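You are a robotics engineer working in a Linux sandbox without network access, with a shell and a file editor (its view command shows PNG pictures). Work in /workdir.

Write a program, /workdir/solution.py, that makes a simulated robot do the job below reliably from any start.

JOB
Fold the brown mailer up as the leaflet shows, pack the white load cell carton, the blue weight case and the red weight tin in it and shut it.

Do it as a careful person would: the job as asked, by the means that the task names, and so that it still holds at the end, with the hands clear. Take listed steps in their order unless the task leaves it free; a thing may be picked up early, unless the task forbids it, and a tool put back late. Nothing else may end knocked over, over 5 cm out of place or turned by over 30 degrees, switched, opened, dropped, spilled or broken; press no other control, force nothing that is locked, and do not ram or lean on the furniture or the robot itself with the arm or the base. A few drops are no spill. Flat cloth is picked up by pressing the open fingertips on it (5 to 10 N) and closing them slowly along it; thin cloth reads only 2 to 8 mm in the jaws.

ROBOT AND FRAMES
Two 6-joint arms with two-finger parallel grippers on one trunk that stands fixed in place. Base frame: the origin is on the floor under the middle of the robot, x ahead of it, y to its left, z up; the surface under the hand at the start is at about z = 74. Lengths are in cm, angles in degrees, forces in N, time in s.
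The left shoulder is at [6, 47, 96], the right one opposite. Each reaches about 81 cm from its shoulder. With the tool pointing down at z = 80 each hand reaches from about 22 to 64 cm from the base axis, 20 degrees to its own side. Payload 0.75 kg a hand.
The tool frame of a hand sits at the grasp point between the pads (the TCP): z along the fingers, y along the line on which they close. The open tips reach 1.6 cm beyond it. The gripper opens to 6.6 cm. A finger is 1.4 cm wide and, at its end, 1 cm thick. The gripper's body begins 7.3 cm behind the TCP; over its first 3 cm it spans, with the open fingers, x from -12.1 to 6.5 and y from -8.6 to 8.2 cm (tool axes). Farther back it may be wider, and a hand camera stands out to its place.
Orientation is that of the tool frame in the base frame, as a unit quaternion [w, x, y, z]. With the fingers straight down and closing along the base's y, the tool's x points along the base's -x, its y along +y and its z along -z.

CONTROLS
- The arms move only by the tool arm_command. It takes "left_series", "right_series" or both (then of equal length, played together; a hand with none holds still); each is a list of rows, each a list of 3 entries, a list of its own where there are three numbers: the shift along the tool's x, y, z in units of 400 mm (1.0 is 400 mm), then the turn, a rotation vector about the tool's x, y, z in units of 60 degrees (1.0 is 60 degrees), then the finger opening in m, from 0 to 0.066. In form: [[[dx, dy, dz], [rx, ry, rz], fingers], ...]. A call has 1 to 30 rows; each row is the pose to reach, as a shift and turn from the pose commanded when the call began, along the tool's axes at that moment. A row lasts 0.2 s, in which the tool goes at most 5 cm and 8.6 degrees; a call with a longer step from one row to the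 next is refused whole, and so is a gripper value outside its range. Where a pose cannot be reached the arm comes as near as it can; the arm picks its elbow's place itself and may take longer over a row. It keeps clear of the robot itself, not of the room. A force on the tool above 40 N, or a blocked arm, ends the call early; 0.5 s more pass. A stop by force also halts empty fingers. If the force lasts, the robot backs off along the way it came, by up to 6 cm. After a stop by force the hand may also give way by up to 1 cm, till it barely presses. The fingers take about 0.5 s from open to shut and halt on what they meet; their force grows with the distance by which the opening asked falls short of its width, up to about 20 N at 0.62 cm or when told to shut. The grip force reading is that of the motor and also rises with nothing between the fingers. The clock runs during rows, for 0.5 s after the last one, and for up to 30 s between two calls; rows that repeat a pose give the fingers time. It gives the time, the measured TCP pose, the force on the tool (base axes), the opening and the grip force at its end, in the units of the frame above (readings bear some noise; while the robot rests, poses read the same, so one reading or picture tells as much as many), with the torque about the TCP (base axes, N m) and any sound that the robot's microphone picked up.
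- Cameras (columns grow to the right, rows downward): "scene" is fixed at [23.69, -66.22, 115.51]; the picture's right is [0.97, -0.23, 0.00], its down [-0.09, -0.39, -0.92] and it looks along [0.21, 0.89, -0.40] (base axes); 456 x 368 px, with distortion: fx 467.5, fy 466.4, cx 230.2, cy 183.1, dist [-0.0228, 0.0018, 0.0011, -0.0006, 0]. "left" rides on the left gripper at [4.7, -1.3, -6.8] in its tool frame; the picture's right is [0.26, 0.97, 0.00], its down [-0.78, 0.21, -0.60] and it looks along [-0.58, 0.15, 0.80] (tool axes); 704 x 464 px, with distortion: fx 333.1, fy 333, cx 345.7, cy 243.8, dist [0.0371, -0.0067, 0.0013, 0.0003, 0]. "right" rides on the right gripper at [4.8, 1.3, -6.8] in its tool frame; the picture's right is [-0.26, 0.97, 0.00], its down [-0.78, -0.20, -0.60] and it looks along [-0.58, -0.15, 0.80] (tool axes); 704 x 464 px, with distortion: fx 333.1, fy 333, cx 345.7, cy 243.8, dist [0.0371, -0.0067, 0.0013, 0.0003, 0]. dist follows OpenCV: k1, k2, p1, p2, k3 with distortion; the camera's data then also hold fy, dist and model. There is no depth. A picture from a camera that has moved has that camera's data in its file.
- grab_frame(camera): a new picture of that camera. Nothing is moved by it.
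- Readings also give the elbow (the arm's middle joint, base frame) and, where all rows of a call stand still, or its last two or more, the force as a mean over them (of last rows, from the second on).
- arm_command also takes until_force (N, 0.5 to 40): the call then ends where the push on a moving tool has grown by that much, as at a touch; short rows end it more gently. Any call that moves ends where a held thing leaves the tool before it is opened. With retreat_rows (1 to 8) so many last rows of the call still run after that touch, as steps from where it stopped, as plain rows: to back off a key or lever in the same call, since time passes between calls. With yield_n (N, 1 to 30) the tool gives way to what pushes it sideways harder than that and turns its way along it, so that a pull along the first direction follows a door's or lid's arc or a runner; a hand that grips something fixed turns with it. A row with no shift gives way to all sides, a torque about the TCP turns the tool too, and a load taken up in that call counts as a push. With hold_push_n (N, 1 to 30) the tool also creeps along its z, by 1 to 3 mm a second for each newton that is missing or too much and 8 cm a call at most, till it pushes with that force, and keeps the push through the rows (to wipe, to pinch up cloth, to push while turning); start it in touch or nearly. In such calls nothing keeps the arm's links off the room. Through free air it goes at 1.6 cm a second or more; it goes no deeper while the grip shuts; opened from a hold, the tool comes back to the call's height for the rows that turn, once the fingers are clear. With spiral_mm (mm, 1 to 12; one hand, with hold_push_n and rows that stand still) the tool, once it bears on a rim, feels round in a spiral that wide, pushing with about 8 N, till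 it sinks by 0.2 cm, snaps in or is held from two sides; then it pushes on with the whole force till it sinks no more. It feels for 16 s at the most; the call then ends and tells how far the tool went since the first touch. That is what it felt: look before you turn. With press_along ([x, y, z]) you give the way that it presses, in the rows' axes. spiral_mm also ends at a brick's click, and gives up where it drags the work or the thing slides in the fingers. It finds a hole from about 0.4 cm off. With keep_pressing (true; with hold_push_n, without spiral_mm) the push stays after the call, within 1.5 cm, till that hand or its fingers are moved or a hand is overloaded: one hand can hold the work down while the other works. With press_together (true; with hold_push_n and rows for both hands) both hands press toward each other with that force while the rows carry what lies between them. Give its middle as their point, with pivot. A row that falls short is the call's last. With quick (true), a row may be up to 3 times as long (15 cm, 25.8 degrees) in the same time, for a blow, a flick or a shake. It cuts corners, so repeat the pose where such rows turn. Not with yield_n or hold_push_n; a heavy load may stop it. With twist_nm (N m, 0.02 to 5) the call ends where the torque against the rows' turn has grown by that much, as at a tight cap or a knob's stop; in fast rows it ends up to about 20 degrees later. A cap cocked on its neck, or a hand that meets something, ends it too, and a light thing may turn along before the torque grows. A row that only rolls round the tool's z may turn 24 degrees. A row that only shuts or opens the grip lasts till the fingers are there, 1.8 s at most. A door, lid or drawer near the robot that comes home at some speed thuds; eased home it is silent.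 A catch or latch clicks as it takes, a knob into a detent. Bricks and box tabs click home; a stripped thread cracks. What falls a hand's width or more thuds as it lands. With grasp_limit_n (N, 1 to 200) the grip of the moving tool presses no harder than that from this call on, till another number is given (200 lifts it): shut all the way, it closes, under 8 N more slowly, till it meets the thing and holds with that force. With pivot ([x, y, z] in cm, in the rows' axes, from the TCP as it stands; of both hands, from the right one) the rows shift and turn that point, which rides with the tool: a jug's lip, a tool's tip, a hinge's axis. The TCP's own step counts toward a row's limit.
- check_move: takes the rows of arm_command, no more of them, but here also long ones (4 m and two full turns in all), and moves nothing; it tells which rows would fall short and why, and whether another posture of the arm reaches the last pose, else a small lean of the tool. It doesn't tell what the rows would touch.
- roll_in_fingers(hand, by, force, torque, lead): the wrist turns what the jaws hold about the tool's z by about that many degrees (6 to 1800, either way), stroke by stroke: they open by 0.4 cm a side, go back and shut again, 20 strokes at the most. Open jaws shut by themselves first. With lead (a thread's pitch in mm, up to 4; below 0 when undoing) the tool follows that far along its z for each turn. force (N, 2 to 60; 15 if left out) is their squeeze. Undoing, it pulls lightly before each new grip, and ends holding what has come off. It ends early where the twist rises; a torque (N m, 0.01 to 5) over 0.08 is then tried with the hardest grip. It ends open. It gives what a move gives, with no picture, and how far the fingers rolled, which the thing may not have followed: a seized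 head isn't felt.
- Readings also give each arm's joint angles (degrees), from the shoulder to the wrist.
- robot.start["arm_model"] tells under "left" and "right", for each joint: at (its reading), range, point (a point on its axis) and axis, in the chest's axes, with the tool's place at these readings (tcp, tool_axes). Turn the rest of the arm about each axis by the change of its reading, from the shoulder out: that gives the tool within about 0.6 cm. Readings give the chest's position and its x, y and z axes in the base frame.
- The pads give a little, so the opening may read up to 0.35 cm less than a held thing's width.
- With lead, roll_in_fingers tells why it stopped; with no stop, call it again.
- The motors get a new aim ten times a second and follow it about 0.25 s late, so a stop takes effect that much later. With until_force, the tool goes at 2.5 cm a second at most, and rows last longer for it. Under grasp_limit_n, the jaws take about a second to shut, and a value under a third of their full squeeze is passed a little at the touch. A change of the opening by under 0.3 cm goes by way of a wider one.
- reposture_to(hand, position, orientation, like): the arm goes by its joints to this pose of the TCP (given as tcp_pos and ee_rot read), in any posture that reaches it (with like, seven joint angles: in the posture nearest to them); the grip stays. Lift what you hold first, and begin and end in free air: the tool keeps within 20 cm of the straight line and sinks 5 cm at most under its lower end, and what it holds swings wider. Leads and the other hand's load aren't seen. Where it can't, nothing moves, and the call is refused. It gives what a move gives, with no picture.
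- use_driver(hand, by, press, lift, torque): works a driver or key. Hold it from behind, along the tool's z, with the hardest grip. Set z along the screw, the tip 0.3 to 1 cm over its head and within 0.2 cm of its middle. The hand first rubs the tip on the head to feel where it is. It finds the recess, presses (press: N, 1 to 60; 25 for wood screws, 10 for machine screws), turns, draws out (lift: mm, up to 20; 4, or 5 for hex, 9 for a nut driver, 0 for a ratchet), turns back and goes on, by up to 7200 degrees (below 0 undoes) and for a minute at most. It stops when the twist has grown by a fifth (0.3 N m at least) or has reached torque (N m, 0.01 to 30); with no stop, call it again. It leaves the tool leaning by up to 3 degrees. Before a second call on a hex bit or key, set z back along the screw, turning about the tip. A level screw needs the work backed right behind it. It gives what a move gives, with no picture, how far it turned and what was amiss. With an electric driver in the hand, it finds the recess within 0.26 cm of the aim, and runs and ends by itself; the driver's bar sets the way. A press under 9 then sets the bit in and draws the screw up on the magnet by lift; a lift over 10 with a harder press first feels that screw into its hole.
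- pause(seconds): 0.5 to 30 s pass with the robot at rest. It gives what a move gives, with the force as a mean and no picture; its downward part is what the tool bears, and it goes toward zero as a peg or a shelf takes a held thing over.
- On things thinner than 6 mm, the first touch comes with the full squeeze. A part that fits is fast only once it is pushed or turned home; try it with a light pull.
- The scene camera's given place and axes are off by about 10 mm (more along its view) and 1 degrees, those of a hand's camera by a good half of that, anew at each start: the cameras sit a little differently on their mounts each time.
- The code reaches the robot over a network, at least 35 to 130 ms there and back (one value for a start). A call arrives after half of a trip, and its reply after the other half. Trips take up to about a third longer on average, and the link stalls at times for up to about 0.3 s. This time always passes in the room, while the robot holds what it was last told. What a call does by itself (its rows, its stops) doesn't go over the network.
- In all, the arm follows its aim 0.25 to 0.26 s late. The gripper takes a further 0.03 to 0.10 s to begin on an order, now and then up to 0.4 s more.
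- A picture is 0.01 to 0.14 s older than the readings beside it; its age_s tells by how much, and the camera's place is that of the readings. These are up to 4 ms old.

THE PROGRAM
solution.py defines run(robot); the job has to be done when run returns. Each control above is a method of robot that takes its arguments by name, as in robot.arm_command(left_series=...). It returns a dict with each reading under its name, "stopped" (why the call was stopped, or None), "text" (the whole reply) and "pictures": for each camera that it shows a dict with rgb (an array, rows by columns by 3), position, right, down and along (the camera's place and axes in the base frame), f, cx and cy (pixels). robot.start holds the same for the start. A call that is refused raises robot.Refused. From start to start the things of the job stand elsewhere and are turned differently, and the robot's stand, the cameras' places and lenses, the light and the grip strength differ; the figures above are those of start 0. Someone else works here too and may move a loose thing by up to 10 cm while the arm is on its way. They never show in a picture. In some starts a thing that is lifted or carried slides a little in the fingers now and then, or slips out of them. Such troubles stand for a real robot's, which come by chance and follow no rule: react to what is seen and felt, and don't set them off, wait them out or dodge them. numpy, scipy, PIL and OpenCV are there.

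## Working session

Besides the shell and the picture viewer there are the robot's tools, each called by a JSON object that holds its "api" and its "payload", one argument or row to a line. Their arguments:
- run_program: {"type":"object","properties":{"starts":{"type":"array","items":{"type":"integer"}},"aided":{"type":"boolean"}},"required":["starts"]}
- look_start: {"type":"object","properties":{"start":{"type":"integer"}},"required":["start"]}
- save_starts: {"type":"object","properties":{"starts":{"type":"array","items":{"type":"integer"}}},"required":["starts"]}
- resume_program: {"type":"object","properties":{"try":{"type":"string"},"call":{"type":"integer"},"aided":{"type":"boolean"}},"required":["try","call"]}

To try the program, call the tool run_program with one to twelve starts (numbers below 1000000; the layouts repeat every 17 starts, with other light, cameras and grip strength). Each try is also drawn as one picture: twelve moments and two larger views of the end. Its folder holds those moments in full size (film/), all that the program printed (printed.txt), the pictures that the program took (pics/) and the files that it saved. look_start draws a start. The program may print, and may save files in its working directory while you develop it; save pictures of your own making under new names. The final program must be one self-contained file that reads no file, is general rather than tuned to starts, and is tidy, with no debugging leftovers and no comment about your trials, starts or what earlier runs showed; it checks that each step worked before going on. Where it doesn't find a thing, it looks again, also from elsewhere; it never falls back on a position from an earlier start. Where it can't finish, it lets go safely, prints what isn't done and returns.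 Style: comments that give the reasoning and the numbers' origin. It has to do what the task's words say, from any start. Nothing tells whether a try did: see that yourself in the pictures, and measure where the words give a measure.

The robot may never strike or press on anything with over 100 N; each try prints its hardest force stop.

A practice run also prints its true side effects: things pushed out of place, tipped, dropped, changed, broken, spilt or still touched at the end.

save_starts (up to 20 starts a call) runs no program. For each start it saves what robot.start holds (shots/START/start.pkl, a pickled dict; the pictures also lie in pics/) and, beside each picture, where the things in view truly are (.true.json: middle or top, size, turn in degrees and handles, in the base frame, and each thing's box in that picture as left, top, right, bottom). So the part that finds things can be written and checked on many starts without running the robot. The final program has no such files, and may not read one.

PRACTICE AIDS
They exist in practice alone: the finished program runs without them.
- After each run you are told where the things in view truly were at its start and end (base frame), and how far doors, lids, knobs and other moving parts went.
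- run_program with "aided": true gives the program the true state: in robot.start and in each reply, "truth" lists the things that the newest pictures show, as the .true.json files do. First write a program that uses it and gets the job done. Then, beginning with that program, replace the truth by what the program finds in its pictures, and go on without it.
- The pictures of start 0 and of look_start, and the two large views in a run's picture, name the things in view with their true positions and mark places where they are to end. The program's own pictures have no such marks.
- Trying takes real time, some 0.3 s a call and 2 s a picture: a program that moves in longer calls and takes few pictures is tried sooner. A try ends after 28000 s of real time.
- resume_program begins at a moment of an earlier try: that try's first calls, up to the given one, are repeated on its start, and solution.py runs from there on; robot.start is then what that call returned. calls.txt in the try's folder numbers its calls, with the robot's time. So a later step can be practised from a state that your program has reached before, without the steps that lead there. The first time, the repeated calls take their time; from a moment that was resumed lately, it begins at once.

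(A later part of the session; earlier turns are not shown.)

{"api": "run_program", "payload": {
  "starts": [15,4,39,45,41,1,2,3,6,14],
  "aided": true
}}

```text
start 15: the program ran to its end; ended at 1500 s after 627 calls; force stops 0; side effects: none; picture: runs/068_start15/film.png
truly, at the start (base frame, cm): brown mailer middle [33.2, 19.7, 74.1], turned -59.0 degrees; white load cell carton middle [45.0, -20.4, 74.8], turned -95.0 degrees; brown mailer inside top [33.6, 19.9, 74.3], turned -59.0 degrees; blue weight case middle [35.8, -12.8, 74.8], turned -155.0 degrees; red weight tin middle [28.2, -15.9, 74.8], turned 178.0 degrees; brown mailer right front ear middle [31.8, 5.9, 74.1], turned to -0.0 degrees (shut 90.0, open 0.0); blue spacer middle [36.5, -29.0, 74.6], turned -86.0 degrees; brown mailer right inner wall middle [42.7, 4.2, 74.1], turned to 0.0 degrees (shut 90.0, open 0.0); brown mailer right wall top middle [41.0, 6.9, 74.1], turned to 0.0 degrees (shut 90.0, open 0.0); thumb nut middle [44.0, -29.0, 74.7], turned 0.0 degrees; brown mailer right outer wall middle [39.3, 9.6, 74.1], turned to -0.0 degrees (shut 90.0, open 0.0); brown mailer front wall middle [26.0, 15.2, 74.1], turned to 0.0 degrees (shut 90.0, open 0.0); bar load cell middle [29.0, -33.5, 76.5], turned -90.0 degrees; brown mailer back wall middle [40.6, 24.1, 74.1], turned to -0.0 degrees (shut 90.0, open 0.0); overload stop middle [51.5, -29.0, 74.6], turned -90.0 degrees; brown mailer right back ear middle [46.1, 14.7, 74.1], turned to 0.0 degrees (shut 90.0, open 0.0)
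truly, at the end (base frame, cm): brown mailer middle [34.8, 2.2, 74.1], turned -83.0 degrees; blue spacer middle [36.5, -37.5, 74.6], turned -95.0 degrees; bar load cell middle [29.0, -33.5, 76.5], turned -90.0 degrees; balance base middle [36.5, -57.0, 76.8], turned -90.0 degrees; thumb nut middle [44.0, -37.0, 74.7], turned 0.0 degrees; blue spacer middle [36.5, -29.0, 74.6], turned -86.0 degrees; pan pad middle [51.5, -41.5, 74.9], turned -90.0 degrees; pan pad middle [52.1, -46.5, 74.9], turned -90.0 degrees; pan pad middle [51.5, -51.5, 74.9], turned -90.0 degrees; thumb nut middle [44.0, -29.0, 74.7], turned 0.0 degrees; bubble level middle [51.5, -35.5, 74.8], turned -90.0 degrees; pan pad middle [52.1, -56.5, 74.9], turned -90.0 degrees; overload stop middle [51.5, -29.0, 74.6], turned -90.0 degrees; display module middle [52.0, -64.8, 75.1], turned -90.0 degrees; brown mailer left wall top middle [33.7, 10.7, 80.0], turned to 83.9 degrees (shut 90.0, open 0.0); brown mailer left outer wall middle [33.6, 11.0, 77.1], turned to 89.5 degrees (shut 90.0, open 0.0)
truly, parts that move: brown mailer right front ear turns from 90 (shut) to 0 (open) degrees: -0 at the start, -24.8 to 150.5 on the way, 89.5 at the end; brown mailer right inner wall turns from 90 (shut) to 0 (open) degrees: 0 at the start, 0 to 109.3 on the way, 93.8 at the end; brown mailer right wall top turns from 90 (shut) to 0 (open) degrees: 0 at the start, 0 to 97.9 on the way, 85.5 at the end; brown mailer right outer wall turns from 90 (shut) to 0 (open) degrees: -0 at the start, -0 to 90.5 on the way, 89.5 at the end; brown mailer front wall turns from 90 (shut) to 0 (open) degrees: 0 at the start, 0 to 147 on the way, 85.8 at the end; brown mailer back wall turns from 90 (shut) to 0 (open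) degrees: -0 at the start, -0.1 to 153.6 on the way, 87.8 at the end; brown mailer right back ear turns from 90 (shut) to 0 (open) degrees: 0 at the start, -54.6 to 149.9 on the way, 89.5 at the end; brown mailer left lid wing turns from 90 (shut) to 0 (open) degrees: 0 at the start, -3.7 to 119.7 on the way, 88.9 at the end
89
CKPT close 627 t 1500 pics 95 cpu 151
ALL DONE
real 1355

start 4: the program ran to its end; ended at 1522 s after 613 calls; force stops 1, the hardest at 40 N; side effects: none; picture: runs/068_start4/film.png
truly, at the start (base frame, cm): brown mailer middle [34.8, 8.3, 74.1], turned -77.0 degrees; white load cell carton middle [52.6, -9.3, 74.8], turned 161.0 degrees; brown mailer inside top [35.2, 8.4, 74.3], turned -77.0 degrees; blue weight case middle [61.7, -8.8, 74.8], turned 97.0 degrees; red weight tin middle [54.4, -17.0, 74.8], turned -71.0 degrees; brown mailer left back ear middle [40.5, 20.9, 74.1], turned to 0.0 degrees (shut 90.0, open 0.0); brown mailer left outer wall middle [32.1, 19.8, 74.1], turned to -0.0 degrees (shut 90.0, open 0.0); brown mailer left wall top middle [31.4, 22.9, 74.1], turned to 0.0 degrees (shut 90.0, open 0.0); brown mailer back wall middle [43.1, 10.3, 74.1], turned to -0.0 degrees (shut 90.0, open 0.0); brown mailer left inner wall middle [30.6, 26.0, 74.1], turned to 0.0 degrees (shut 90.0, open 0.0); brown mailer left lid wing middle [49.1, 21.8, 74.1], turned to 0.0 degrees (shut 90.0, open 0.0); blue spacer middle [36.5, -29.0, 74.6], turned -86.0 degrees; brown mailer left front ear middle [24.1, 17.1, 74.1], turned to -0.0 degrees (shut 90.0, open 0.0); thumb nut middle [44.0, -29.0, 74.7], turned 0.0 degrees; brown mailer lid middle [51.3, 12.2, 74.1], turned to -0.0 degrees (shut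 90.0, open 0.0); brown mailer right inner wall middle [38.9, -9.4, 74.1], turned to 0.0 degrees (shut 90.0, open 0.0)
truly, at the end (base frame, cm): brown mailer middle [34.1, 1.5, 74.1], turned -84.0 degrees; blue spacer middle [36.5, -37.5, 74.6], turned -95.0 degrees; bar load cell middle [29.0, -33.5, 76.5], turned -90.0 degrees; balance base middle [36.5, -57.0, 76.8], turned -90.0 degrees; thumb nut middle [44.0, -37.0, 74.7], turned 0.0 degrees; blue spacer middle [36.5, -29.0, 74.6], turned -86.0 degrees; pan pad middle [51.5, -41.5, 74.9], turned -90.0 degrees; pan pad middle [52.1, -46.5, 74.9], turned -90.0 degrees; pan pad middle [51.5, -51.5, 74.9], turned -90.0 degrees; thumb nut middle [44.0, -29.0, 74.7], turned 0.0 degrees; bubble level middle [51.5, -35.5, 74.8], turned -90.0 degrees; pan pad middle [52.1, -56.5, 74.9], turned -90.0 degrees; overload stop middle [51.5, -29.0, 74.6], turned -90.0 degrees; display module middle [52.0, -64.8, 75.1], turned -90.0 degrees; brown mailer left wall top middle [33.2, 10.0, 80.0], turned to 85.1 degrees (shut 90.0, open 0.0); brown mailer left outer wall middle [33.2, 10.3, 77.1], turned to 89.5 degrees (shut 90.0, open 0.0)
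truly, parts that move: brown mailer left back ear turns from 90 (shut) to 0 (open) degrees: 0 at the start, -68.2 to 148.3 on the way, 89.5 at the end; brown mailer left outer wall turns from 90 (shut) to 0 (open) degrees: -0 at the start, -0 to 90.5 on the way, 89.5 at the end; brown mailer left wall top turns from 90 (shut) to 0 (open) degrees: 0 at the start, 0 to 98.1 on the way, 85.1 at the end; brown mailer back wall turns from 90 (shut) to 0 (open) degrees: -0 at the start, -0.1 to 157.7 on the way, 88.4 at the end; brown mailer left inner wall turns from 90 (shut) to 0 (open) degrees: 0 at the start, -0.1 to 110.2 on the way, 94.1 at the end; brown mailer left lid wing turns from 90 (shut) to 0 (open) degrees: 0 at the start, -4.1 to 119.2 on the way, 88.9 at the end; brown mailer left front ear turns from 90 (shut) to 0 (open) degrees: -0 at the start, -23.8 to 147 on the way, 89.5 at the end; brown mailer lid turns from 90 (shut) to 0 (open) degrees: -0 at the start, -89.7 to 94.1 on the way, 94 at the end
89
CKPT close 613 t 1522 pics 97 cpu 148
ALL DONE
real 1348

start 39: the program ran to its end; ended at 1540 s after 611 calls; force stops 0; side effects: none; picture: runs/068_start39/film.png
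truly, at the start (base frame, cm): brown mailer middle [38.0, 24.2, 74.1], turned -110.0 degrees; white load cell carton middle [47.0, -15.4, 74.8], turned 141.0 degrees; brown mailer inside top [38.3, 24.1, 74.3], turned -110.0 degrees; blue weight case middle [48.2, -4.0, 74.8], turned 142.0 degrees; red weight tin middle [59.6, -2.2, 74.8], turned -97.0 degrees; brown mailer right inner wall middle [31.7, 7.2, 74.1], turned to 0.0 degrees (shut 90.0, open 0.0); brown mailer right outer wall middle [33.9, 13.2, 74.1], turned to -0.0 degrees (shut 90.0, open 0.0); brown mailer right front ear middle [26.3, 16.8, 74.1], turned to -0.0 degrees (shut 90.0, open 0.0); brown mailer right wall top middle [32.8, 10.2, 74.1], turned to 0.0 degrees (shut 90.0, open 0.0); brown mailer front wall middle [30.0, 27.2, 74.1], turned to 0.0 degrees (shut 90.0, open 0.0); blue spacer middle [41.5, -24.0, 74.6], turned -86.0 degrees; brown mailer right back ear middle [42.1, 11.0, 74.1], turned to 0.0 degrees (shut 90.0, open 0.0); brown mailer back wall middle [46.0, 21.3, 74.1], turned to -0.0 degrees (shut 90.0, open 0.0); bar load cell middle [34.0, -28.5, 76.5], turned -90.0 degrees; thumb nut middle [49.0, -24.0, 74.7], turned 0.0 degrees; brown mailer right lid wing middle [50.6, 9.2, 74.1], turned to 0.0 degrees (shut 90.0, open 0.0)
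truly, at the end (base frame, cm): brown mailer middle [34.6, 2.0, 74.1], turned -85.0 degrees; balance base middle [41.5, -52.0, 76.8], turned -90.0 degrees; blue spacer middle [41.5, -32.5, 74.6], turned -95.0 degrees; bar load cell middle [34.0, -28.5, 76.5], turned -90.0 degrees; thumb nut middle [49.0, -32.0, 74.7], turned 0.0 degrees; pan pad middle [56.5, -46.5, 74.9], turned -90.0 degrees; blue spacer middle [41.5, -24.0, 74.6], turned -86.0 degrees; pan pad middle [57.1, -41.5, 74.9], turned -90.0 degrees; pan pad middle [57.1, -51.5, 74.9], turned -90.0 degrees; pan pad middle [56.5, -36.5, 74.9], turned -90.0 degrees; thumb nut middle [49.0, -24.0, 74.7], turned 0.0 degrees; display module middle [57.0, -59.8, 75.1], turned -90.0 degrees; bubble level middle [56.5, -30.5, 74.8], turned -90.0 degrees; pan carrier middle [37.5, -74.5, 74.8], turned -85.0 degrees; brown mailer left wall top middle [33.9, 10.5, 80.0], turned to 83.3 degrees (shut 90.0, open 0.0); overload stop middle [56.5, -24.0, 74.6], turned -90.0 degrees
truly, parts that move: brown mailer right inner wall turns from 90 (shut) to 0 (open) degrees: 0 at the start, 0 to 110.4 on the way, 96.7 at the end; brown mailer right outer wall turns from 90 (shut) to 0 (open) degrees: -0 at the start, -0 to 91.7 on the way, 89.5 at the end; brown mailer right front ear turns from 90 (shut) to 0 (open) degrees: -0 at the start, -23.9 to 148.8 on the way, 89.4 at the end; brown mailer right wall top turns from 90 (shut) to 0 (open) degrees: 0 at the start, 0 to 89.2 on the way, 82.5 at the end; brown mailer front wall turns from 90 (shut) to 0 (open) degrees: 0 at the start, 0 to 146.6 on the way, 84.6 at the end; brown mailer right back ear turns from 90 (shut) to 0 (open) degrees: 0 at the start, -65.7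 to 152.6 on the way, 89.5 at the end; brown mailer back wall turns from 90 (shut) to 0 (open) degrees: -0 at the start, -0.1 to 157 on the way, 85.8 at the end; brown mailer right lid wing turns from 90 (shut) to 0 (open) degrees: 0 at the start, 0 to 120.7 on the way, 88.9 at the end
96
CKPT close 611 t 1540 pics 93 cpu 136
ALL DONE
real 1331

start 45: the program ran to its end; ended at 1111 s after 481 calls; force stops 0; side effects: none; picture: runs/068_start45/film.png
truly, at the start (base frame, cm): brown mailer middle [33.1, 29.1, 74.1], turned -66.0 degrees; white load cell carton middle [32.6, 1.2, 74.8], turned 22.0 degrees; brown mailer inside top [33.5, 29.3, 74.3], turned -66.0 degrees; blue weight case middle [56.2, 10.6, 74.8], turned -21.0 degrees; red weight tin middle [43.2, -10.6, 74.8], turned 70.0 degrees; brown mailer lid middle [48.7, 35.9, 74.1], turned to -0.0 degrees (shut 90.0, open 0.0); brown mailer left lid wing middle [44.8, 45.0, 74.1], turned to 0.0 degrees (shut 90.0, open 0.0); brown mailer back wall middle [41.0, 32.6, 74.1], turned to -0.0 degrees (shut 90.0, open 0.0); brown mailer left back ear middle [36.4, 42.6, 74.1], turned to 0.0 degrees (shut 90.0, open 0.0); brown mailer tuck flap middle [56.0, 39.2, 74.1], turned to -0.0 degrees (shut 90.0, open 0.0); brown mailer right lid wing middle [52.7, 27.0, 74.1], turned to 0.0 degrees (shut 90.0, open 0.0); brown mailer left outer wall middle [28.4, 39.9, 74.1], turned to -0.0 degrees (shut 90.0, open 0.0); brown mailer right back ear middle [45.3, 22.5, 74.1], turned to 0.0 degrees (shut 90.0, open 0.0); brown mailer left wall top middle [27.1, 42.8, 74.1], turned to 0.0 degrees (shut 90.0, open 0.0); brown mailer right front ear middle [29.9, 15.7, 74.1], turned to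 -0.0 degrees (shut 90.0, open 0.0); brown mailer left inner wall middle [25.8, 45.7, 74.1], turned to 0.0 degrees (shut 90.0, open 0.0)
truly, at the end (base frame, cm): brown mailer middle [43.0, 9.2, 74.1], turned -92.0 degrees; white load cell carton middle [36.1, 53.6, 74.8], turned 89.0 degrees; brown mailer inside top [43.4, 9.2, 74.3], turned -92.0 degrees; blue weight case middle [57.7, 51.7, 74.8], turned -1.0 degrees; red weight tin middle [56.6, -22.3, 74.8], turned 15.0 degrees; balance base middle [36.5, -47.0, 76.8], turned -90.0 degrees; pan pad middle [51.5, -41.5, 74.9], turned -90.0 degrees; blue spacer middle [36.5, -27.5, 74.6], turned -95.0 degrees; pan pad middle [52.1, -46.5, 74.9], turned -90.0 degrees; brown mailer left inner wall middle [43.7, 27.4, 74.3], turned to 0.4 degrees (shut 90.0, open 0.0); pan pad middle [52.1, -36.5, 74.9], turned -90.0 degrees; display module middle [52.0, -54.8, 75.1], turned -90.0 degrees; thumb nut middle [44.0, -27.0, 74.7], turned 0.0 degrees; bar load cell middle [29.0, -23.5, 76.5], turned -90.0 degrees; pan pad middle [51.5, -31.5, 74.9], turned -90.0 degrees; brown mailer left wall top middle [43.6, 24.2, 74.2], turned to 0.6 degrees (shut 90.0, open 0.0)
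truly, parts that move: brown mailer lid turns from 90 (shut) to 0 (open) degrees: -0 at the start, -52.3 to 5.2 on the way, -44.7 at the end; brown mailer left lid wing turns from 90 (shut) to 0 (open) degrees: 0 at the start, -5.8 to 96.7 on the way, 10.4 at the end; brown mailer back wall turns from 90 (shut) to 0 (open) degrees: -0 at the start, -0.1 to 147 on the way, 81.8 at the end; brown mailer left back ear turns from 90 (shut) to 0 (open) degrees: 0 at the start, -28.2 to 148.3 on the way, 88.1 at the end; brown mailer tuck flap turns from 90 (shut) to 0 (open) degrees: -0 at the start, -0 to 0.1 on the way, 0 at the end; brown mailer right lid wing turns from 90 (shut) to 0 (open) degrees: 0 at the start, 0 to 0.4 on the way, 0.2 at the end; brown mailer left outer wall turns from 90 (shut) to 0 (open) degrees: -0 at the start, -0 to 0.7 on the way, 0.3 at the end; brown mailer right back ear turns from 90 (shut) to 0 (open) degrees: 0 at the start, -28.2 to 150.6 on the way, 88.6 at the end
Rinner 54/68
GIVEUP could not lock the right wall
real 1106

start 41: the program ran to its end; ended at 1606 s after 669 calls; force stops 0; side effects: none; picture: runs/068_start41/film.png
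truly, at the start (base frame, cm): brown mailer middle [35.1, 13.4, 74.1], turned -73.0 degrees; white load cell carton middle [52.7, -11.6, 74.8], turned -56.0 degrees; brown mailer inside top [35.5, 13.5, 74.3], turned -73.0 degrees; blue weight case middle [42.5, -13.5, 74.8], turned -100.0 degrees; red weight tin middle [32.3, -15.6, 74.8], turned 47.0 degrees; brown mailer back wall middle [43.3, 16.0, 74.1], turned to -0.0 degrees (shut 90.0, open 0.0); brown mailer left back ear middle [39.8, 26.4, 74.1], turned to 0.0 degrees (shut 90.0, open 0.0); brown mailer right back ear middle [46.4, 5.5, 74.1], turned to 0.0 degrees (shut 90.0, open 0.0); brown mailer left outer wall middle [31.6, 24.6, 74.1], turned to -0.0 degrees (shut 90.0, open 0.0); brown mailer lid middle [51.3, 18.5, 74.1], turned to -0.0 degrees (shut 90.0, open 0.0); brown mailer right inner wall middle [40.5, -3.9, 74.1], turned to 0.0 degrees (shut 90.0, open 0.0); brown mailer right outer wall middle [38.6, 2.2, 74.1], turned to -0.0 degrees (shut 90.0, open 0.0); brown mailer front wall middle [27.0, 10.9, 74.1], turned to 0.0 degrees (shut 90.0, open 0.0); blue spacer middle [36.5, -29.0, 74.6], turned -86.0 degrees; brown mailer right wall top middle [39.6, -0.9, 74.1], turned to 0.0 degrees (shut 90.0, open 0.0); thumb nut middle [44.0, -29.0, 74.7], turned 0.0 degrees
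truly, at the end (base frame, cm): blue spacer middle [36.5, -37.5, 74.6], turned -95.0 degrees; balance base middle [36.5, -57.0, 76.8], turned -90.0 degrees; bar load cell middle [29.0, -33.5, 76.5], turned -90.0 degrees; thumb nut middle [44.0, -37.0, 74.7], turned 0.0 degrees; blue spacer middle [36.5, -29.0, 74.6], turned -86.0 degrees; pan pad middle [51.5, -41.5, 74.9], turned -90.0 degrees; pan pad middle [52.1, -46.5, 74.9], turned -90.0 degrees; pan pad middle [51.5, -51.5, 74.9], turned -90.0 degrees; thumb nut middle [44.0, -29.0, 74.7], turned 0.0 degrees; bubble level middle [51.5, -35.5, 74.8], turned -90.0 degrees; pan pad middle [52.1, -56.5, 74.9], turned -90.0 degrees; overload stop middle [51.5, -29.0, 74.6], turned -90.0 degrees; display module middle [52.0, -64.8, 75.1], turned -90.0 degrees; brown mailer left wall top middle [35.1, 10.9, 80.0], turned to 84.1 degrees (shut 90.0, open 0.0); brown mailer left outer wall middle [35.1, 11.2, 77.1], turned to 89.5 degrees (shut 90.0, open 0.0); brown mailer left back ear middle [38.4, 11.1, 77.0], turned to 89.5 degrees (shut 90.0, open 0.0)
truly, parts that move: brown mailer back wall turns from 90 (shut) to 0 (open) degrees: -0 at the start, -0.1 to 151.9 on the way, 87.5 at the end; brown mailer left back ear turns from 90 (shut) to 0 (open) degrees: 0 at the start, -48.7 to 149 on the way, 89.5 at the end; brown mailer right back ear turns from 90 (shut) to 0 (open) degrees: 0 at the start, -48.7 to 151.8 on the way, 89.5 at the end; brown mailer left outer wall turns from 90 (shut) to 0 (open) degrees: -0 at the start, -0.1 to 90.5 on the way, 89.5 at the end; brown mailer lid turns from 90 (shut) to 0 (open) degrees: -0 at the start, -52.5 to 95 on the way, 94.9 at the end; brown mailer right inner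 wall turns from 90 (shut) to 0 (open) degrees: 0 at the start, 0 to 113.8 on the way, 102.1 at the end; brown mailer right outer wall turns from 90 (shut) to 0 (open) degrees: -0 at the start, -0 to 90.5 on the way, 89.6 at the end; brown mailer front wall turns from 90 (shut) to 0 (open) degrees: 0 at the start, 0 to 146.5 on the way, 86.4 at the end
5
CKPT close 669 t 1606 pics 105 cpu 169
ALL DONE
real 1535

start 1: the program ran to its end; ended at 1529 s after 633 calls; force stops 0; side effects: none; picture: runs/068_start1/film.png
truly, at the start (base frame, cm): brown mailer middle [32.2, 25.6, 74.1], turned -75.0 degrees; white load cell carton middle [30.0, -4.3, 74.8], turned -142.0 degrees; brown mailer inside top [32.6, 25.7, 74.3], turned -75.0 degrees; blue weight case middle [40.8, -5.8, 74.8], turned 138.0 degrees; red weight tin middle [45.9, 5.7, 74.8], turned 113.0 degrees; brown mailer back wall middle [40.4, 27.8, 74.1], turned to -0.0 degrees (shut 90.0, open 0.0); brown mailer left back ear middle [37.5, 38.4, 74.1], turned to 0.0 degrees (shut 90.0, open 0.0); brown mailer left outer wall middle [29.1, 36.9, 74.1], turned to -0.0 degrees (shut 90.0, open 0.0); brown mailer left wall top middle [28.3, 40.1, 74.1], turned to 0.0 degrees (shut 90.0, open 0.0); brown mailer lid middle [48.5, 29.9, 74.1], turned to -0.0 degrees (shut 90.0, open 0.0); brown mailer left lid wing middle [46.1, 39.5, 74.1], turned to 0.0 degrees (shut 90.0, open 0.0); brown mailer left inner wall middle [27.5, 43.1, 74.1], turned to 0.0 degrees (shut 90.0, open 0.0); brown mailer front wall middle [23.9, 23.4, 74.1], turned to 0.0 degrees (shut 90.0, open 0.0); brown mailer left front ear middle [21.2, 34.0, 74.1], turned to -0.0 degrees (shut 90.0, open 0.0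); brown mailer right inner wall middle [36.8, 8.0, 74.1], turned to 0.0 degrees (shut 90.0, open 0.0); brown mailer right back ear middle [43.1, 17.1, 74.1], turned to 0.0 degrees (shut 90.0, open 0.0)
truly, at the end (base frame, cm): brown mailer middle [35.4, 2.4, 74.1], turned -82.0 degrees; balance base middle [36.5, -47.0, 76.8], turned -90.0 degrees; blue spacer middle [36.5, -27.5, 74.6], turned -95.0 degrees; pan pad middle [51.5, -41.5, 74.9], turned -90.0 degrees; pan pad middle [52.1, -46.5, 74.9], turned -90.0 degrees; pan pad middle [52.1, -36.5, 74.9], turned -90.0 degrees; display module middle [52.0, -54.8, 75.1], turned -90.0 degrees; thumb nut middle [44.0, -27.0, 74.7], turned 0.0 degrees; bar load cell middle [29.0, -23.5, 76.5], turned -90.0 degrees; pan pad middle [51.5, -31.5, 74.9], turned -90.0 degrees; pan carrier middle [32.5, -69.5, 74.8], turned -85.0 degrees; blue spacer middle [36.5, -19.0, 74.6], turned -86.0 degrees; bubble level middle [51.5, -25.5, 74.8], turned -90.0 degrees; thumb nut middle [44.0, -19.0, 74.7], turned 0.0 degrees; round pan middle [49.0, -70.5, 75.3], turned 0.0 degrees; brown mailer left wall top middle [34.2, 10.8, 80.0], turned to 87.8 degrees (shut 90.0, open 0.0)
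truly, parts that move: brown mailer back wall turns from 90 (shut) to 0 (open) degrees: -0 at the start, -0.1 to 159.9 on the way, 88.4 at the end; brown mailer left back ear turns from 90 (shut) to 0 (open) degrees: 0 at the start, -75.1 to 151.9 on the way, 89.5 at the end; brown mailer left outer wall turns from 90 (shut) to 0 (open) degrees: -0 at the start, -0 to 90.5 on the way, 89.5 at the end; brown mailer left wall top turns from 90 (shut) to 0 (open) degrees: 0 at the start, 0 to 98 on the way, 87.8 at the end; brown mailer lid turns from 90 (shut) to 0 (open) degrees: -0 at the start, -91 to 94.1 on the way, 94 at the end; brown mailer left lid wing turns from 90 (shut) to 0 (open) degrees: 0 at the start, -5.2 to 125.9 on the way, 88.9 at the end; brown mailer left inner wall turns from 90 (shut) to 0 (open) degrees: 0 at the start, 0 to 100.4 on the way, 91.5 at the end; brown mailer front wall turns from 90 (shut) to 0 (open) degrees: 0 at the start, 0 to 147.4 on the way, 85.9 at the end
88
CKPT close 633 t 1529 pics 97 cpu 151
ALL DONE
real 1407

start 2: the program ran to its end; ended at 1612 s after 653 calls; force stops 1, the hardest at 40 N; side effects: none; picture: runs/068_start2/film.png
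truly, at the start (base frame, cm): brown mailer middle [35.5, 30.7, 74.1], turned -105.0 degrees; white load cell carton middle [57.3, 8.0, 74.8], turned -110.0 degrees; brown mailer inside top [35.9, 30.6, 74.3], turned -105.0 degrees; blue weight case middle [28.6, -8.8, 74.8], turned 27.0 degrees; red weight tin middle [43.5, -1.4, 74.8], turned -45.0 degrees; blue spacer middle [36.5, -19.0, 74.6], turned -86.0 degrees; thumb nut middle [44.0, -19.0, 74.7], turned 0.0 degrees; brown mailer right inner wall middle [30.7, 13.1, 74.1], turned to 0.0 degrees (shut 90.0, open 0.0); bar load cell middle [29.0, -23.5, 76.5], turned -90.0 degrees; brown mailer front wall middle [27.3, 32.9, 74.1], turned to 0.0 degrees (shut 90.0, open 0.0); brown mailer right wall top middle [31.6, 16.2, 74.1], turned to 0.0 degrees (shut 90.0, open 0.0); overload stop middle [51.5, -19.0, 74.6], turned -90.0 degrees; brown mailer left front ear middle [30.3, 43.5, 74.1], turned to -0.0 degrees (shut 90.0, open 0.0); brown mailer right back ear middle [40.7, 17.8, 74.1], turned to 0.0 degrees (shut 90.0, open 0.0); blue spacer middle [36.5, -27.5, 74.6], turned -95.0 degrees; brown mailer left outer wall middle [38.7, 42.0, 74.1], turned to -0.0 degrees (shut 90.0, open 0.0)
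truly, at the end (base frame, cm): brown mailer middle [35.4, 2.7, 74.1], turned -84.0 degrees; balance base middle [36.5, -47.0, 76.8], turned -90.0 degrees; blue spacer middle [36.5, -27.5, 74.6], turned -95.0 degrees; pan pad middle [51.5, -41.5, 74.9], turned -90.0 degrees; pan pad middle [52.1, -46.5, 74.9], turned -90.0 degrees; pan pad middle [52.1, -36.5, 74.9], turned -90.0 degrees; thumb nut middle [44.0, -27.0, 74.7], turned 0.0 degrees; display module middle [52.0, -54.8, 75.1], turned -90.0 degrees; bar load cell middle [29.0, -23.5, 76.5], turned -90.0 degrees; pan pad middle [51.5, -31.5, 74.9], turned -90.0 degrees; pan carrier middle [32.5, -69.5, 74.8], turned -85.0 degrees; blue spacer middle [36.5, -19.0, 74.6], turned -86.0 degrees; bubble level middle [51.5, -25.5, 74.8], turned -90.0 degrees; thumb nut middle [44.0, -19.0, 74.7], turned 0.0 degrees; brown mailer left wall top middle [34.5, 11.2, 80.0], turned to 82.9 degrees (shut 90.0, open 0.0); round pan middle [49.0, -70.5, 75.3], turned 0.0 degrees
truly, parts that move: brown mailer right inner wall turns from 90 (shut) to 0 (open) degrees: 0 at the start, 0 to 110.4 on the way, 96.7 at the end; brown mailer front wall turns from 90 (shut) to 0 (open) degrees: 0 at the start, 0 to 146.7 on the way, 85.7 at the end; brown mailer right wall top turns from 90 (shut) to 0 (open) degrees: 0 at the start, 0 to 97.9 on the way, 82.5 at the end; brown mailer left front ear turns from 90 (shut) to 0 (open) degrees: -0 at the start, -10.8 to 149.3 on the way, 89.5 at the end; brown mailer right back ear turns from 90 (shut) to 0 (open) degrees: 0 at the start, -57.6 to 149.9 on the way, 89.5 at the end; brown mailer left outer wall turns from 90 (shut) to 0 (open) degrees: -0 at the start, -0.1 to 90.5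 on the way, 89.5 at the end; brown mailer right front ear turns from 90 (shut) to 0 (open) degrees: -0 at the start, -24.1 to 149.5 on the way, 89.5 at the end; brown mailer right outer wall turns from 90 (shut) to 0 (open) degrees: -0 at the start, -0 to 90.7 on the way, 89.5 at the end
89
CKPT close 653 t 1612 pics 98 cpu 158
ALL DONE
real 1429

start 3: the program ran to its end; ended at 1590 s after 669 calls; force stops 0; side effects: none; picture: runs/068_start3/film.png
truly, at the start (base frame, cm): brown mailer middle [48.9, 13.7, 74.1], turned 34.0 degrees; white load cell carton middle [55.8, -3.9, 74.8], turned -131.0 degrees; brown mailer inside top [48.6, 14.0, 74.3], turned 34.0 degrees; blue weight case middle [42.9, -12.8, 74.8], turned -116.0 degrees; red weight tin middle [50.7, -19.6, 74.8], turned 115.0 degrees; blue spacer middle [41.5, -29.0, 74.6], turned -86.0 degrees; bar load cell middle [34.0, -33.5, 76.5], turned -90.0 degrees; thumb nut middle [49.0, -29.0, 74.7], turned 0.0 degrees; brown mailer left back ear middle [35.1, 14.6, 74.1], turned to 0.0 degrees (shut 90.0, open 0.0); blue spacer middle [41.5, -37.5, 74.6], turned -95.0 degrees; brown mailer left lid wing middle [31.2, 22.4, 74.1], turned to 0.0 degrees (shut 90.0, open 0.0); brown mailer back wall middle [44.1, 20.8, 74.1], turned to -0.0 degrees (shut 90.0, open 0.0); brown mailer lid middle [39.5, 27.8, 74.1], turned to -0.0 degrees (shut 90.0, open 0.0); thumb nut middle [49.0, -37.0, 74.7], turned 0.0 degrees; brown mailer left front ear middle [44.4, 0.6, 74.1], turned to -0.0 degrees (shut 90.0, open 0.0); overload stop middle [56.5, -29.0, 74.6], turned -90.0 degrees
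truly, at the end (base frame, cm): bar load cell middle [34.0, -33.5, 76.5], turned -90.0 degrees; blue spacer middle [41.5, -37.5, 74.6], turned -95.0 degrees; balance base middle [41.5, -57.0, 76.8], turned -90.0 degrees; thumb nut middle [49.0, -37.0, 74.7], turned 0.0 degrees; blue spacer middle [41.5, -29.0, 74.6], turned -86.0 degrees; thumb nut middle [49.0, -29.0, 74.7], turned 0.0 degrees; pan pad middle [56.5, -41.5, 74.9], turned -90.0 degrees; pan pad middle [57.1, -46.5, 74.9], turned -90.0 degrees; pan pad middle [56.5, -51.5, 74.9], turned -90.0 degrees; bubble level middle [56.5, -35.5, 74.8], turned -90.0 degrees; pan pad middle [57.1, -56.5, 74.9], turned -90.0 degrees; overload stop middle [56.5, -29.0, 74.6], turned -90.0 degrees; brown mailer left wall top middle [34.4, 11.1, 80.0], turned to 84.0 degrees (shut 90.0, open 0.0); display module middle [57.0, -64.8, 75.1], turned -90.0 degrees; brown mailer left outer wall middle [34.3, 11.5, 77.1], turned to 89.5 degrees (shut 90.0, open 0.0); brown mailer left inner wall middle [34.4, 10.8, 77.2], turned to 95.2 degrees (shut 90.0, open 0.0)
truly, parts that move: brown mailer left back ear turns from 90 (shut) to 0 (open) degrees: 0 at the start, -73.4 to 147.7 on the way, 89.5 at the end; brown mailer left lid wing turns from 90 (shut) to 0 (open) degrees: 0 at the start, -4.5 to 125 on the way, 88.9 at the end; brown mailer back wall turns from 90 (shut) to 0 (open) degrees: -0 at the start, -0.1 to 159.4 on the way, 88.7 at the end; brown mailer lid turns from 90 (shut) to 0 (open) degrees: -0 at the start, -91.3 to 93.8 on the way, 93.7 at the end; brown mailer left front ear turns from 90 (shut) to 0 (open) degrees: -0 at the start, -22.8 to 149.7 on the way, 89.5 at the end; brown mailer left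 outer wall turns from 90 (shut) to 0 (open) degrees: -0 at the start, -0 to 90.5 on the way, 89.5 at the end; brown mailer left wall top turns from 90 (shut) to 0 (open) degrees: 0 at the start, -0.1 to 98.8 on the way, 84 at the end; brown mailer tuck flap turns from 90 (shut) to 0 (open) degrees: -0 at the start, -0 to 124.9 on the way, 85.5 at the end
89
CKPT close 669 t 1590 pics 99 cpu 161
ALL DONE
real 1522

start 6: the program ran to its end; ended at 1724 s after 670 calls; force stops 0; side effects: none; picture: runs/068_start6/film.png
truly, at the start (base frame, cm): brown mailer middle [41.3, 27.8, 74.1], turned -99.0 degrees; white load cell carton middle [38.4, -5.5, 74.8], turned -169.0 degrees; brown mailer inside top [41.7, 27.7, 74.3], turned -99.0 degrees; blue weight case middle [56.5, -18.6, 74.8], turned -163.0 degrees; red weight tin middle [47.7, -8.2, 74.8], turned 42.0 degrees; blue spacer middle [41.5, -24.0, 74.6], turned -86.0 degrees; brown mailer right inner wall middle [38.6, 9.8, 74.1], turned to 0.0 degrees (shut 90.0, open 0.0); brown mailer front wall middle [32.9, 29.1, 74.1], turned to 0.0 degrees (shut 90.0, open 0.0); bar load cell middle [34.0, -28.5, 76.5], turned -90.0 degrees; brown mailer left front ear middle [34.6, 39.9, 74.1], turned to -0.0 degrees (shut 90.0, open 0.0); brown mailer right wall top middle [39.1, 13.0, 74.1], turned to 0.0 degrees (shut 90.0, open 0.0); brown mailer left outer wall middle [43.1, 39.4, 74.1], turned to -0.0 degrees (shut 90.0, open 0.0); brown mailer back wall middle [49.8, 26.5, 74.1], turned to -0.0 degrees (shut 90.0, open 0.0); thumb nut middle [49.0, -24.0, 74.7], turned 0.0 degrees; brown mailer right front ear middle [31.3, 18.2, 74.1], turned to -0.0 degrees (shut 90.0, open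 0.0); brown mailer right outer wall middle [39.6, 16.2, 74.1], turned to -0.0 degrees (shut 90.0, open 0.0)
truly, at the end (base frame, cm): brown mailer middle [35.8, 2.4, 74.1], turned -86.0 degrees; white load cell carton middle [35.9, 6.2, 75.1], turned -174.0 degrees; brown mailer inside top [36.2, 2.5, 74.3], turned -86.0 degrees; blue weight case middle [38.2, 0.1, 75.1], turned -86.0 degrees; red weight tin middle [33.8, -0.6, 75.1], turned 86.0 degrees; balance base middle [41.5, -52.0, 76.8], turned -90.0 degrees; blue spacer middle [41.5, -32.5, 74.6], turned -95.0 degrees; bar load cell middle [34.0, -28.5, 76.5], turned -90.0 degrees; thumb nut middle [49.0, -32.0, 74.7], turned 0.0 degrees; pan pad middle [56.5, -46.5, 74.9], turned -90.0 degrees; blue spacer middle [41.5, -24.0, 74.6], turned -86.0 degrees; pan pad middle [57.1, -41.5, 74.9], turned -90.0 degrees; pan pad middle [57.1, -51.5, 74.9], turned -90.0 degrees; pan pad middle [56.5, -36.5, 74.9], turned -90.0 degrees; thumb nut middle [49.0, -24.0, 74.7], turned 0.0 degrees; bubble level middle [56.5, -30.5, 74.8], turned -90.0 degrees
truly, parts that move: brown mailer right inner wall turns from 90 (shut) to 0 (open) degrees: 0 at the start, -0.1 to 108.7 on the way, 96.3 at the end; brown mailer front wall turns from 90 (shut) to 0 (open) degrees: 0 at the start, 0 to 145.8 on the way, 86 at the end; brown mailer left front ear turns from 90 (shut) to 0 (open) degrees: -0 at the start, -21.8 to 146.6 on the way, 89.5 at the end; brown mailer right wall top turns from 90 (shut) to 0 (open) degrees: 0 at the start, 0 to 97.7 on the way, 82.9 at the end; brown mailer left outer wall turns from 90 (shut) to 0 (open) degrees: -0 at the start, -0.1 to 90.5 on the way, 89.5 at the end; brown mailer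 back wall turns from 90 (shut) to 0 (open) degrees: -0 at the start, -0.1 to 158 on the way, 87.8 at the end; brown mailer right front ear turns from 90 (shut) to 0 (open) degrees: -0 at the start, -21.8 to 150 on the way, 89.5 at the end; brown mailer right outer wall turns from 90 (shut) to 0 (open) degrees: -0 at the start, -0.1 to 90.5 on the way, 89.5 at the end
5
CKPT close 670 t 1724 pics 104 cpu 168
ALL DONE
real 1500

start 14: the program ran to its end; ended at 1542 s after 635 calls; force stops 0; side effects: none; picture: runs/068_start14/film.png
truly, at the start (base frame, cm): brown mailer middle [30.6, 17.7, 74.1], turned -86.0 degrees; white load cell carton middle [55.1, -3.9, 74.8], turned -58.0 degrees; brown mailer inside top [31.0, 17.7, 74.3], turned -86.0 degrees; blue weight case middle [28.2, -13.3, 74.8], turned 74.0 degrees; red weight tin middle [47.9, -16.9, 74.8], turned -40.0 degrees; brown mailer right inner wall middle [31.9, -0.5, 74.1], turned to 0.0 degrees (shut 90.0, open 0.0); blue spacer middle [36.5, -29.0, 74.6], turned -86.0 degrees; brown mailer right wall top middle [31.7, 2.7, 74.1], turned to 0.0 degrees (shut 90.0, open 0.0); thumb nut middle [44.0, -29.0, 74.7], turned 0.0 degrees; bar load cell middle [29.0, -33.5, 76.5], turned -90.0 degrees; brown mailer right outer wall middle [31.4, 5.9, 74.1], turned to -0.0 degrees (shut 90.0, open 0.0); brown mailer back wall middle [39.1, 18.3, 74.1], turned to -0.0 degrees (shut 90.0, open 0.0); brown mailer front wall middle [22.1, 17.0, 74.1], turned to -0.0 degrees (shut 90.0, open 0.0); brown mailer right front ear middle [23.0, 6.1, 74.1], turned to -0.0 degrees (shut 90.0, open 0.0); brown mailer right back ear middle [39.8, 7.3, 74.1], turned to 0.0 degrees (shut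 90.0, open 0.0); blue spacer middle [36.5, -37.5, 74.6], turned -95.0 degrees
truly, at the end (base frame, cm): blue spacer middle [36.5, -37.5, 74.6], turned -95.0 degrees; bar load cell middle [29.0, -33.5, 76.5], turned -90.0 degrees; balance base middle [36.5, -57.0, 76.8], turned -90.0 degrees; thumb nut middle [44.0, -37.0, 74.7], turned 0.0 degrees; blue spacer middle [36.5, -29.0, 74.6], turned -86.0 degrees; pan pad middle [51.5, -41.5, 74.9], turned -90.0 degrees; pan pad middle [52.1, -46.5, 74.9], turned -90.0 degrees; thumb nut middle [44.0, -29.0, 74.7], turned 0.0 degrees; pan pad middle [51.5, -51.5, 74.9], turned -90.0 degrees; bubble level middle [51.5, -35.5, 74.8], turned -90.0 degrees; pan pad middle [52.1, -56.5, 74.9], turned -90.0 degrees; overload stop middle [51.5, -29.0, 74.6], turned -90.0 degrees; display module middle [52.0, -64.8, 75.1], turned -90.0 degrees; brown mailer left wall top middle [34.2, 11.1, 80.0], turned to 83.1 degrees (shut 90.0, open 0.0); brown mailer left outer wall middle [34.2, 11.4, 77.1], turned to 89.5 degrees (shut 90.0, open 0.0); brown mailer left back ear middle [37.6, 11.3, 77.1], turned to 89.5 degrees (shut 90.0, open 0.0)
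truly, parts that move: brown mailer right inner wall turns from 90 (shut) to 0 (open) degrees: 0 at the start, 0 to 110.3 on the way, 100.1 at the end; brown mailer right wall top turns from 90 (shut) to 0 (open) degrees: 0 at the start, 0 to 81.1 on the way, 79.1 at the end; brown mailer right outer wall turns from 90 (shut) to 0 (open) degrees: -0 at the start, -0.1 to 91.6 on the way, 89.6 at the end; brown mailer back wall turns from 90 (shut) to 0 (open) degrees: -0 at the start, -0.1 to 152.9 on the way, 85.7 at the end; brown mailer front wall turns from 90 (shut) to 0 (open) degrees: -0 at the start, -0 to 146.2 on the way, 84.2 at the end; brown mailer right front ear turns from 90 (shut) to 0 (open) degrees: -0 at the start, -22.7 to 151.3 on the way, 89.5 at the end; brown mailer right back ear turns from 90 (shut) to 0 (open) degrees: 0 at the start, -52.2 to 150.1 on the way, 89.5 at the end; brown mailer left outer wall turns from 90 (shut) to 0 (open) degrees: -0 at the start, -0.1 to 91.2 on the way, 89.5 at the end
97
CKPT close 635 t 1542 pics 98 cpu 154
ALL DONE
real 1373
```

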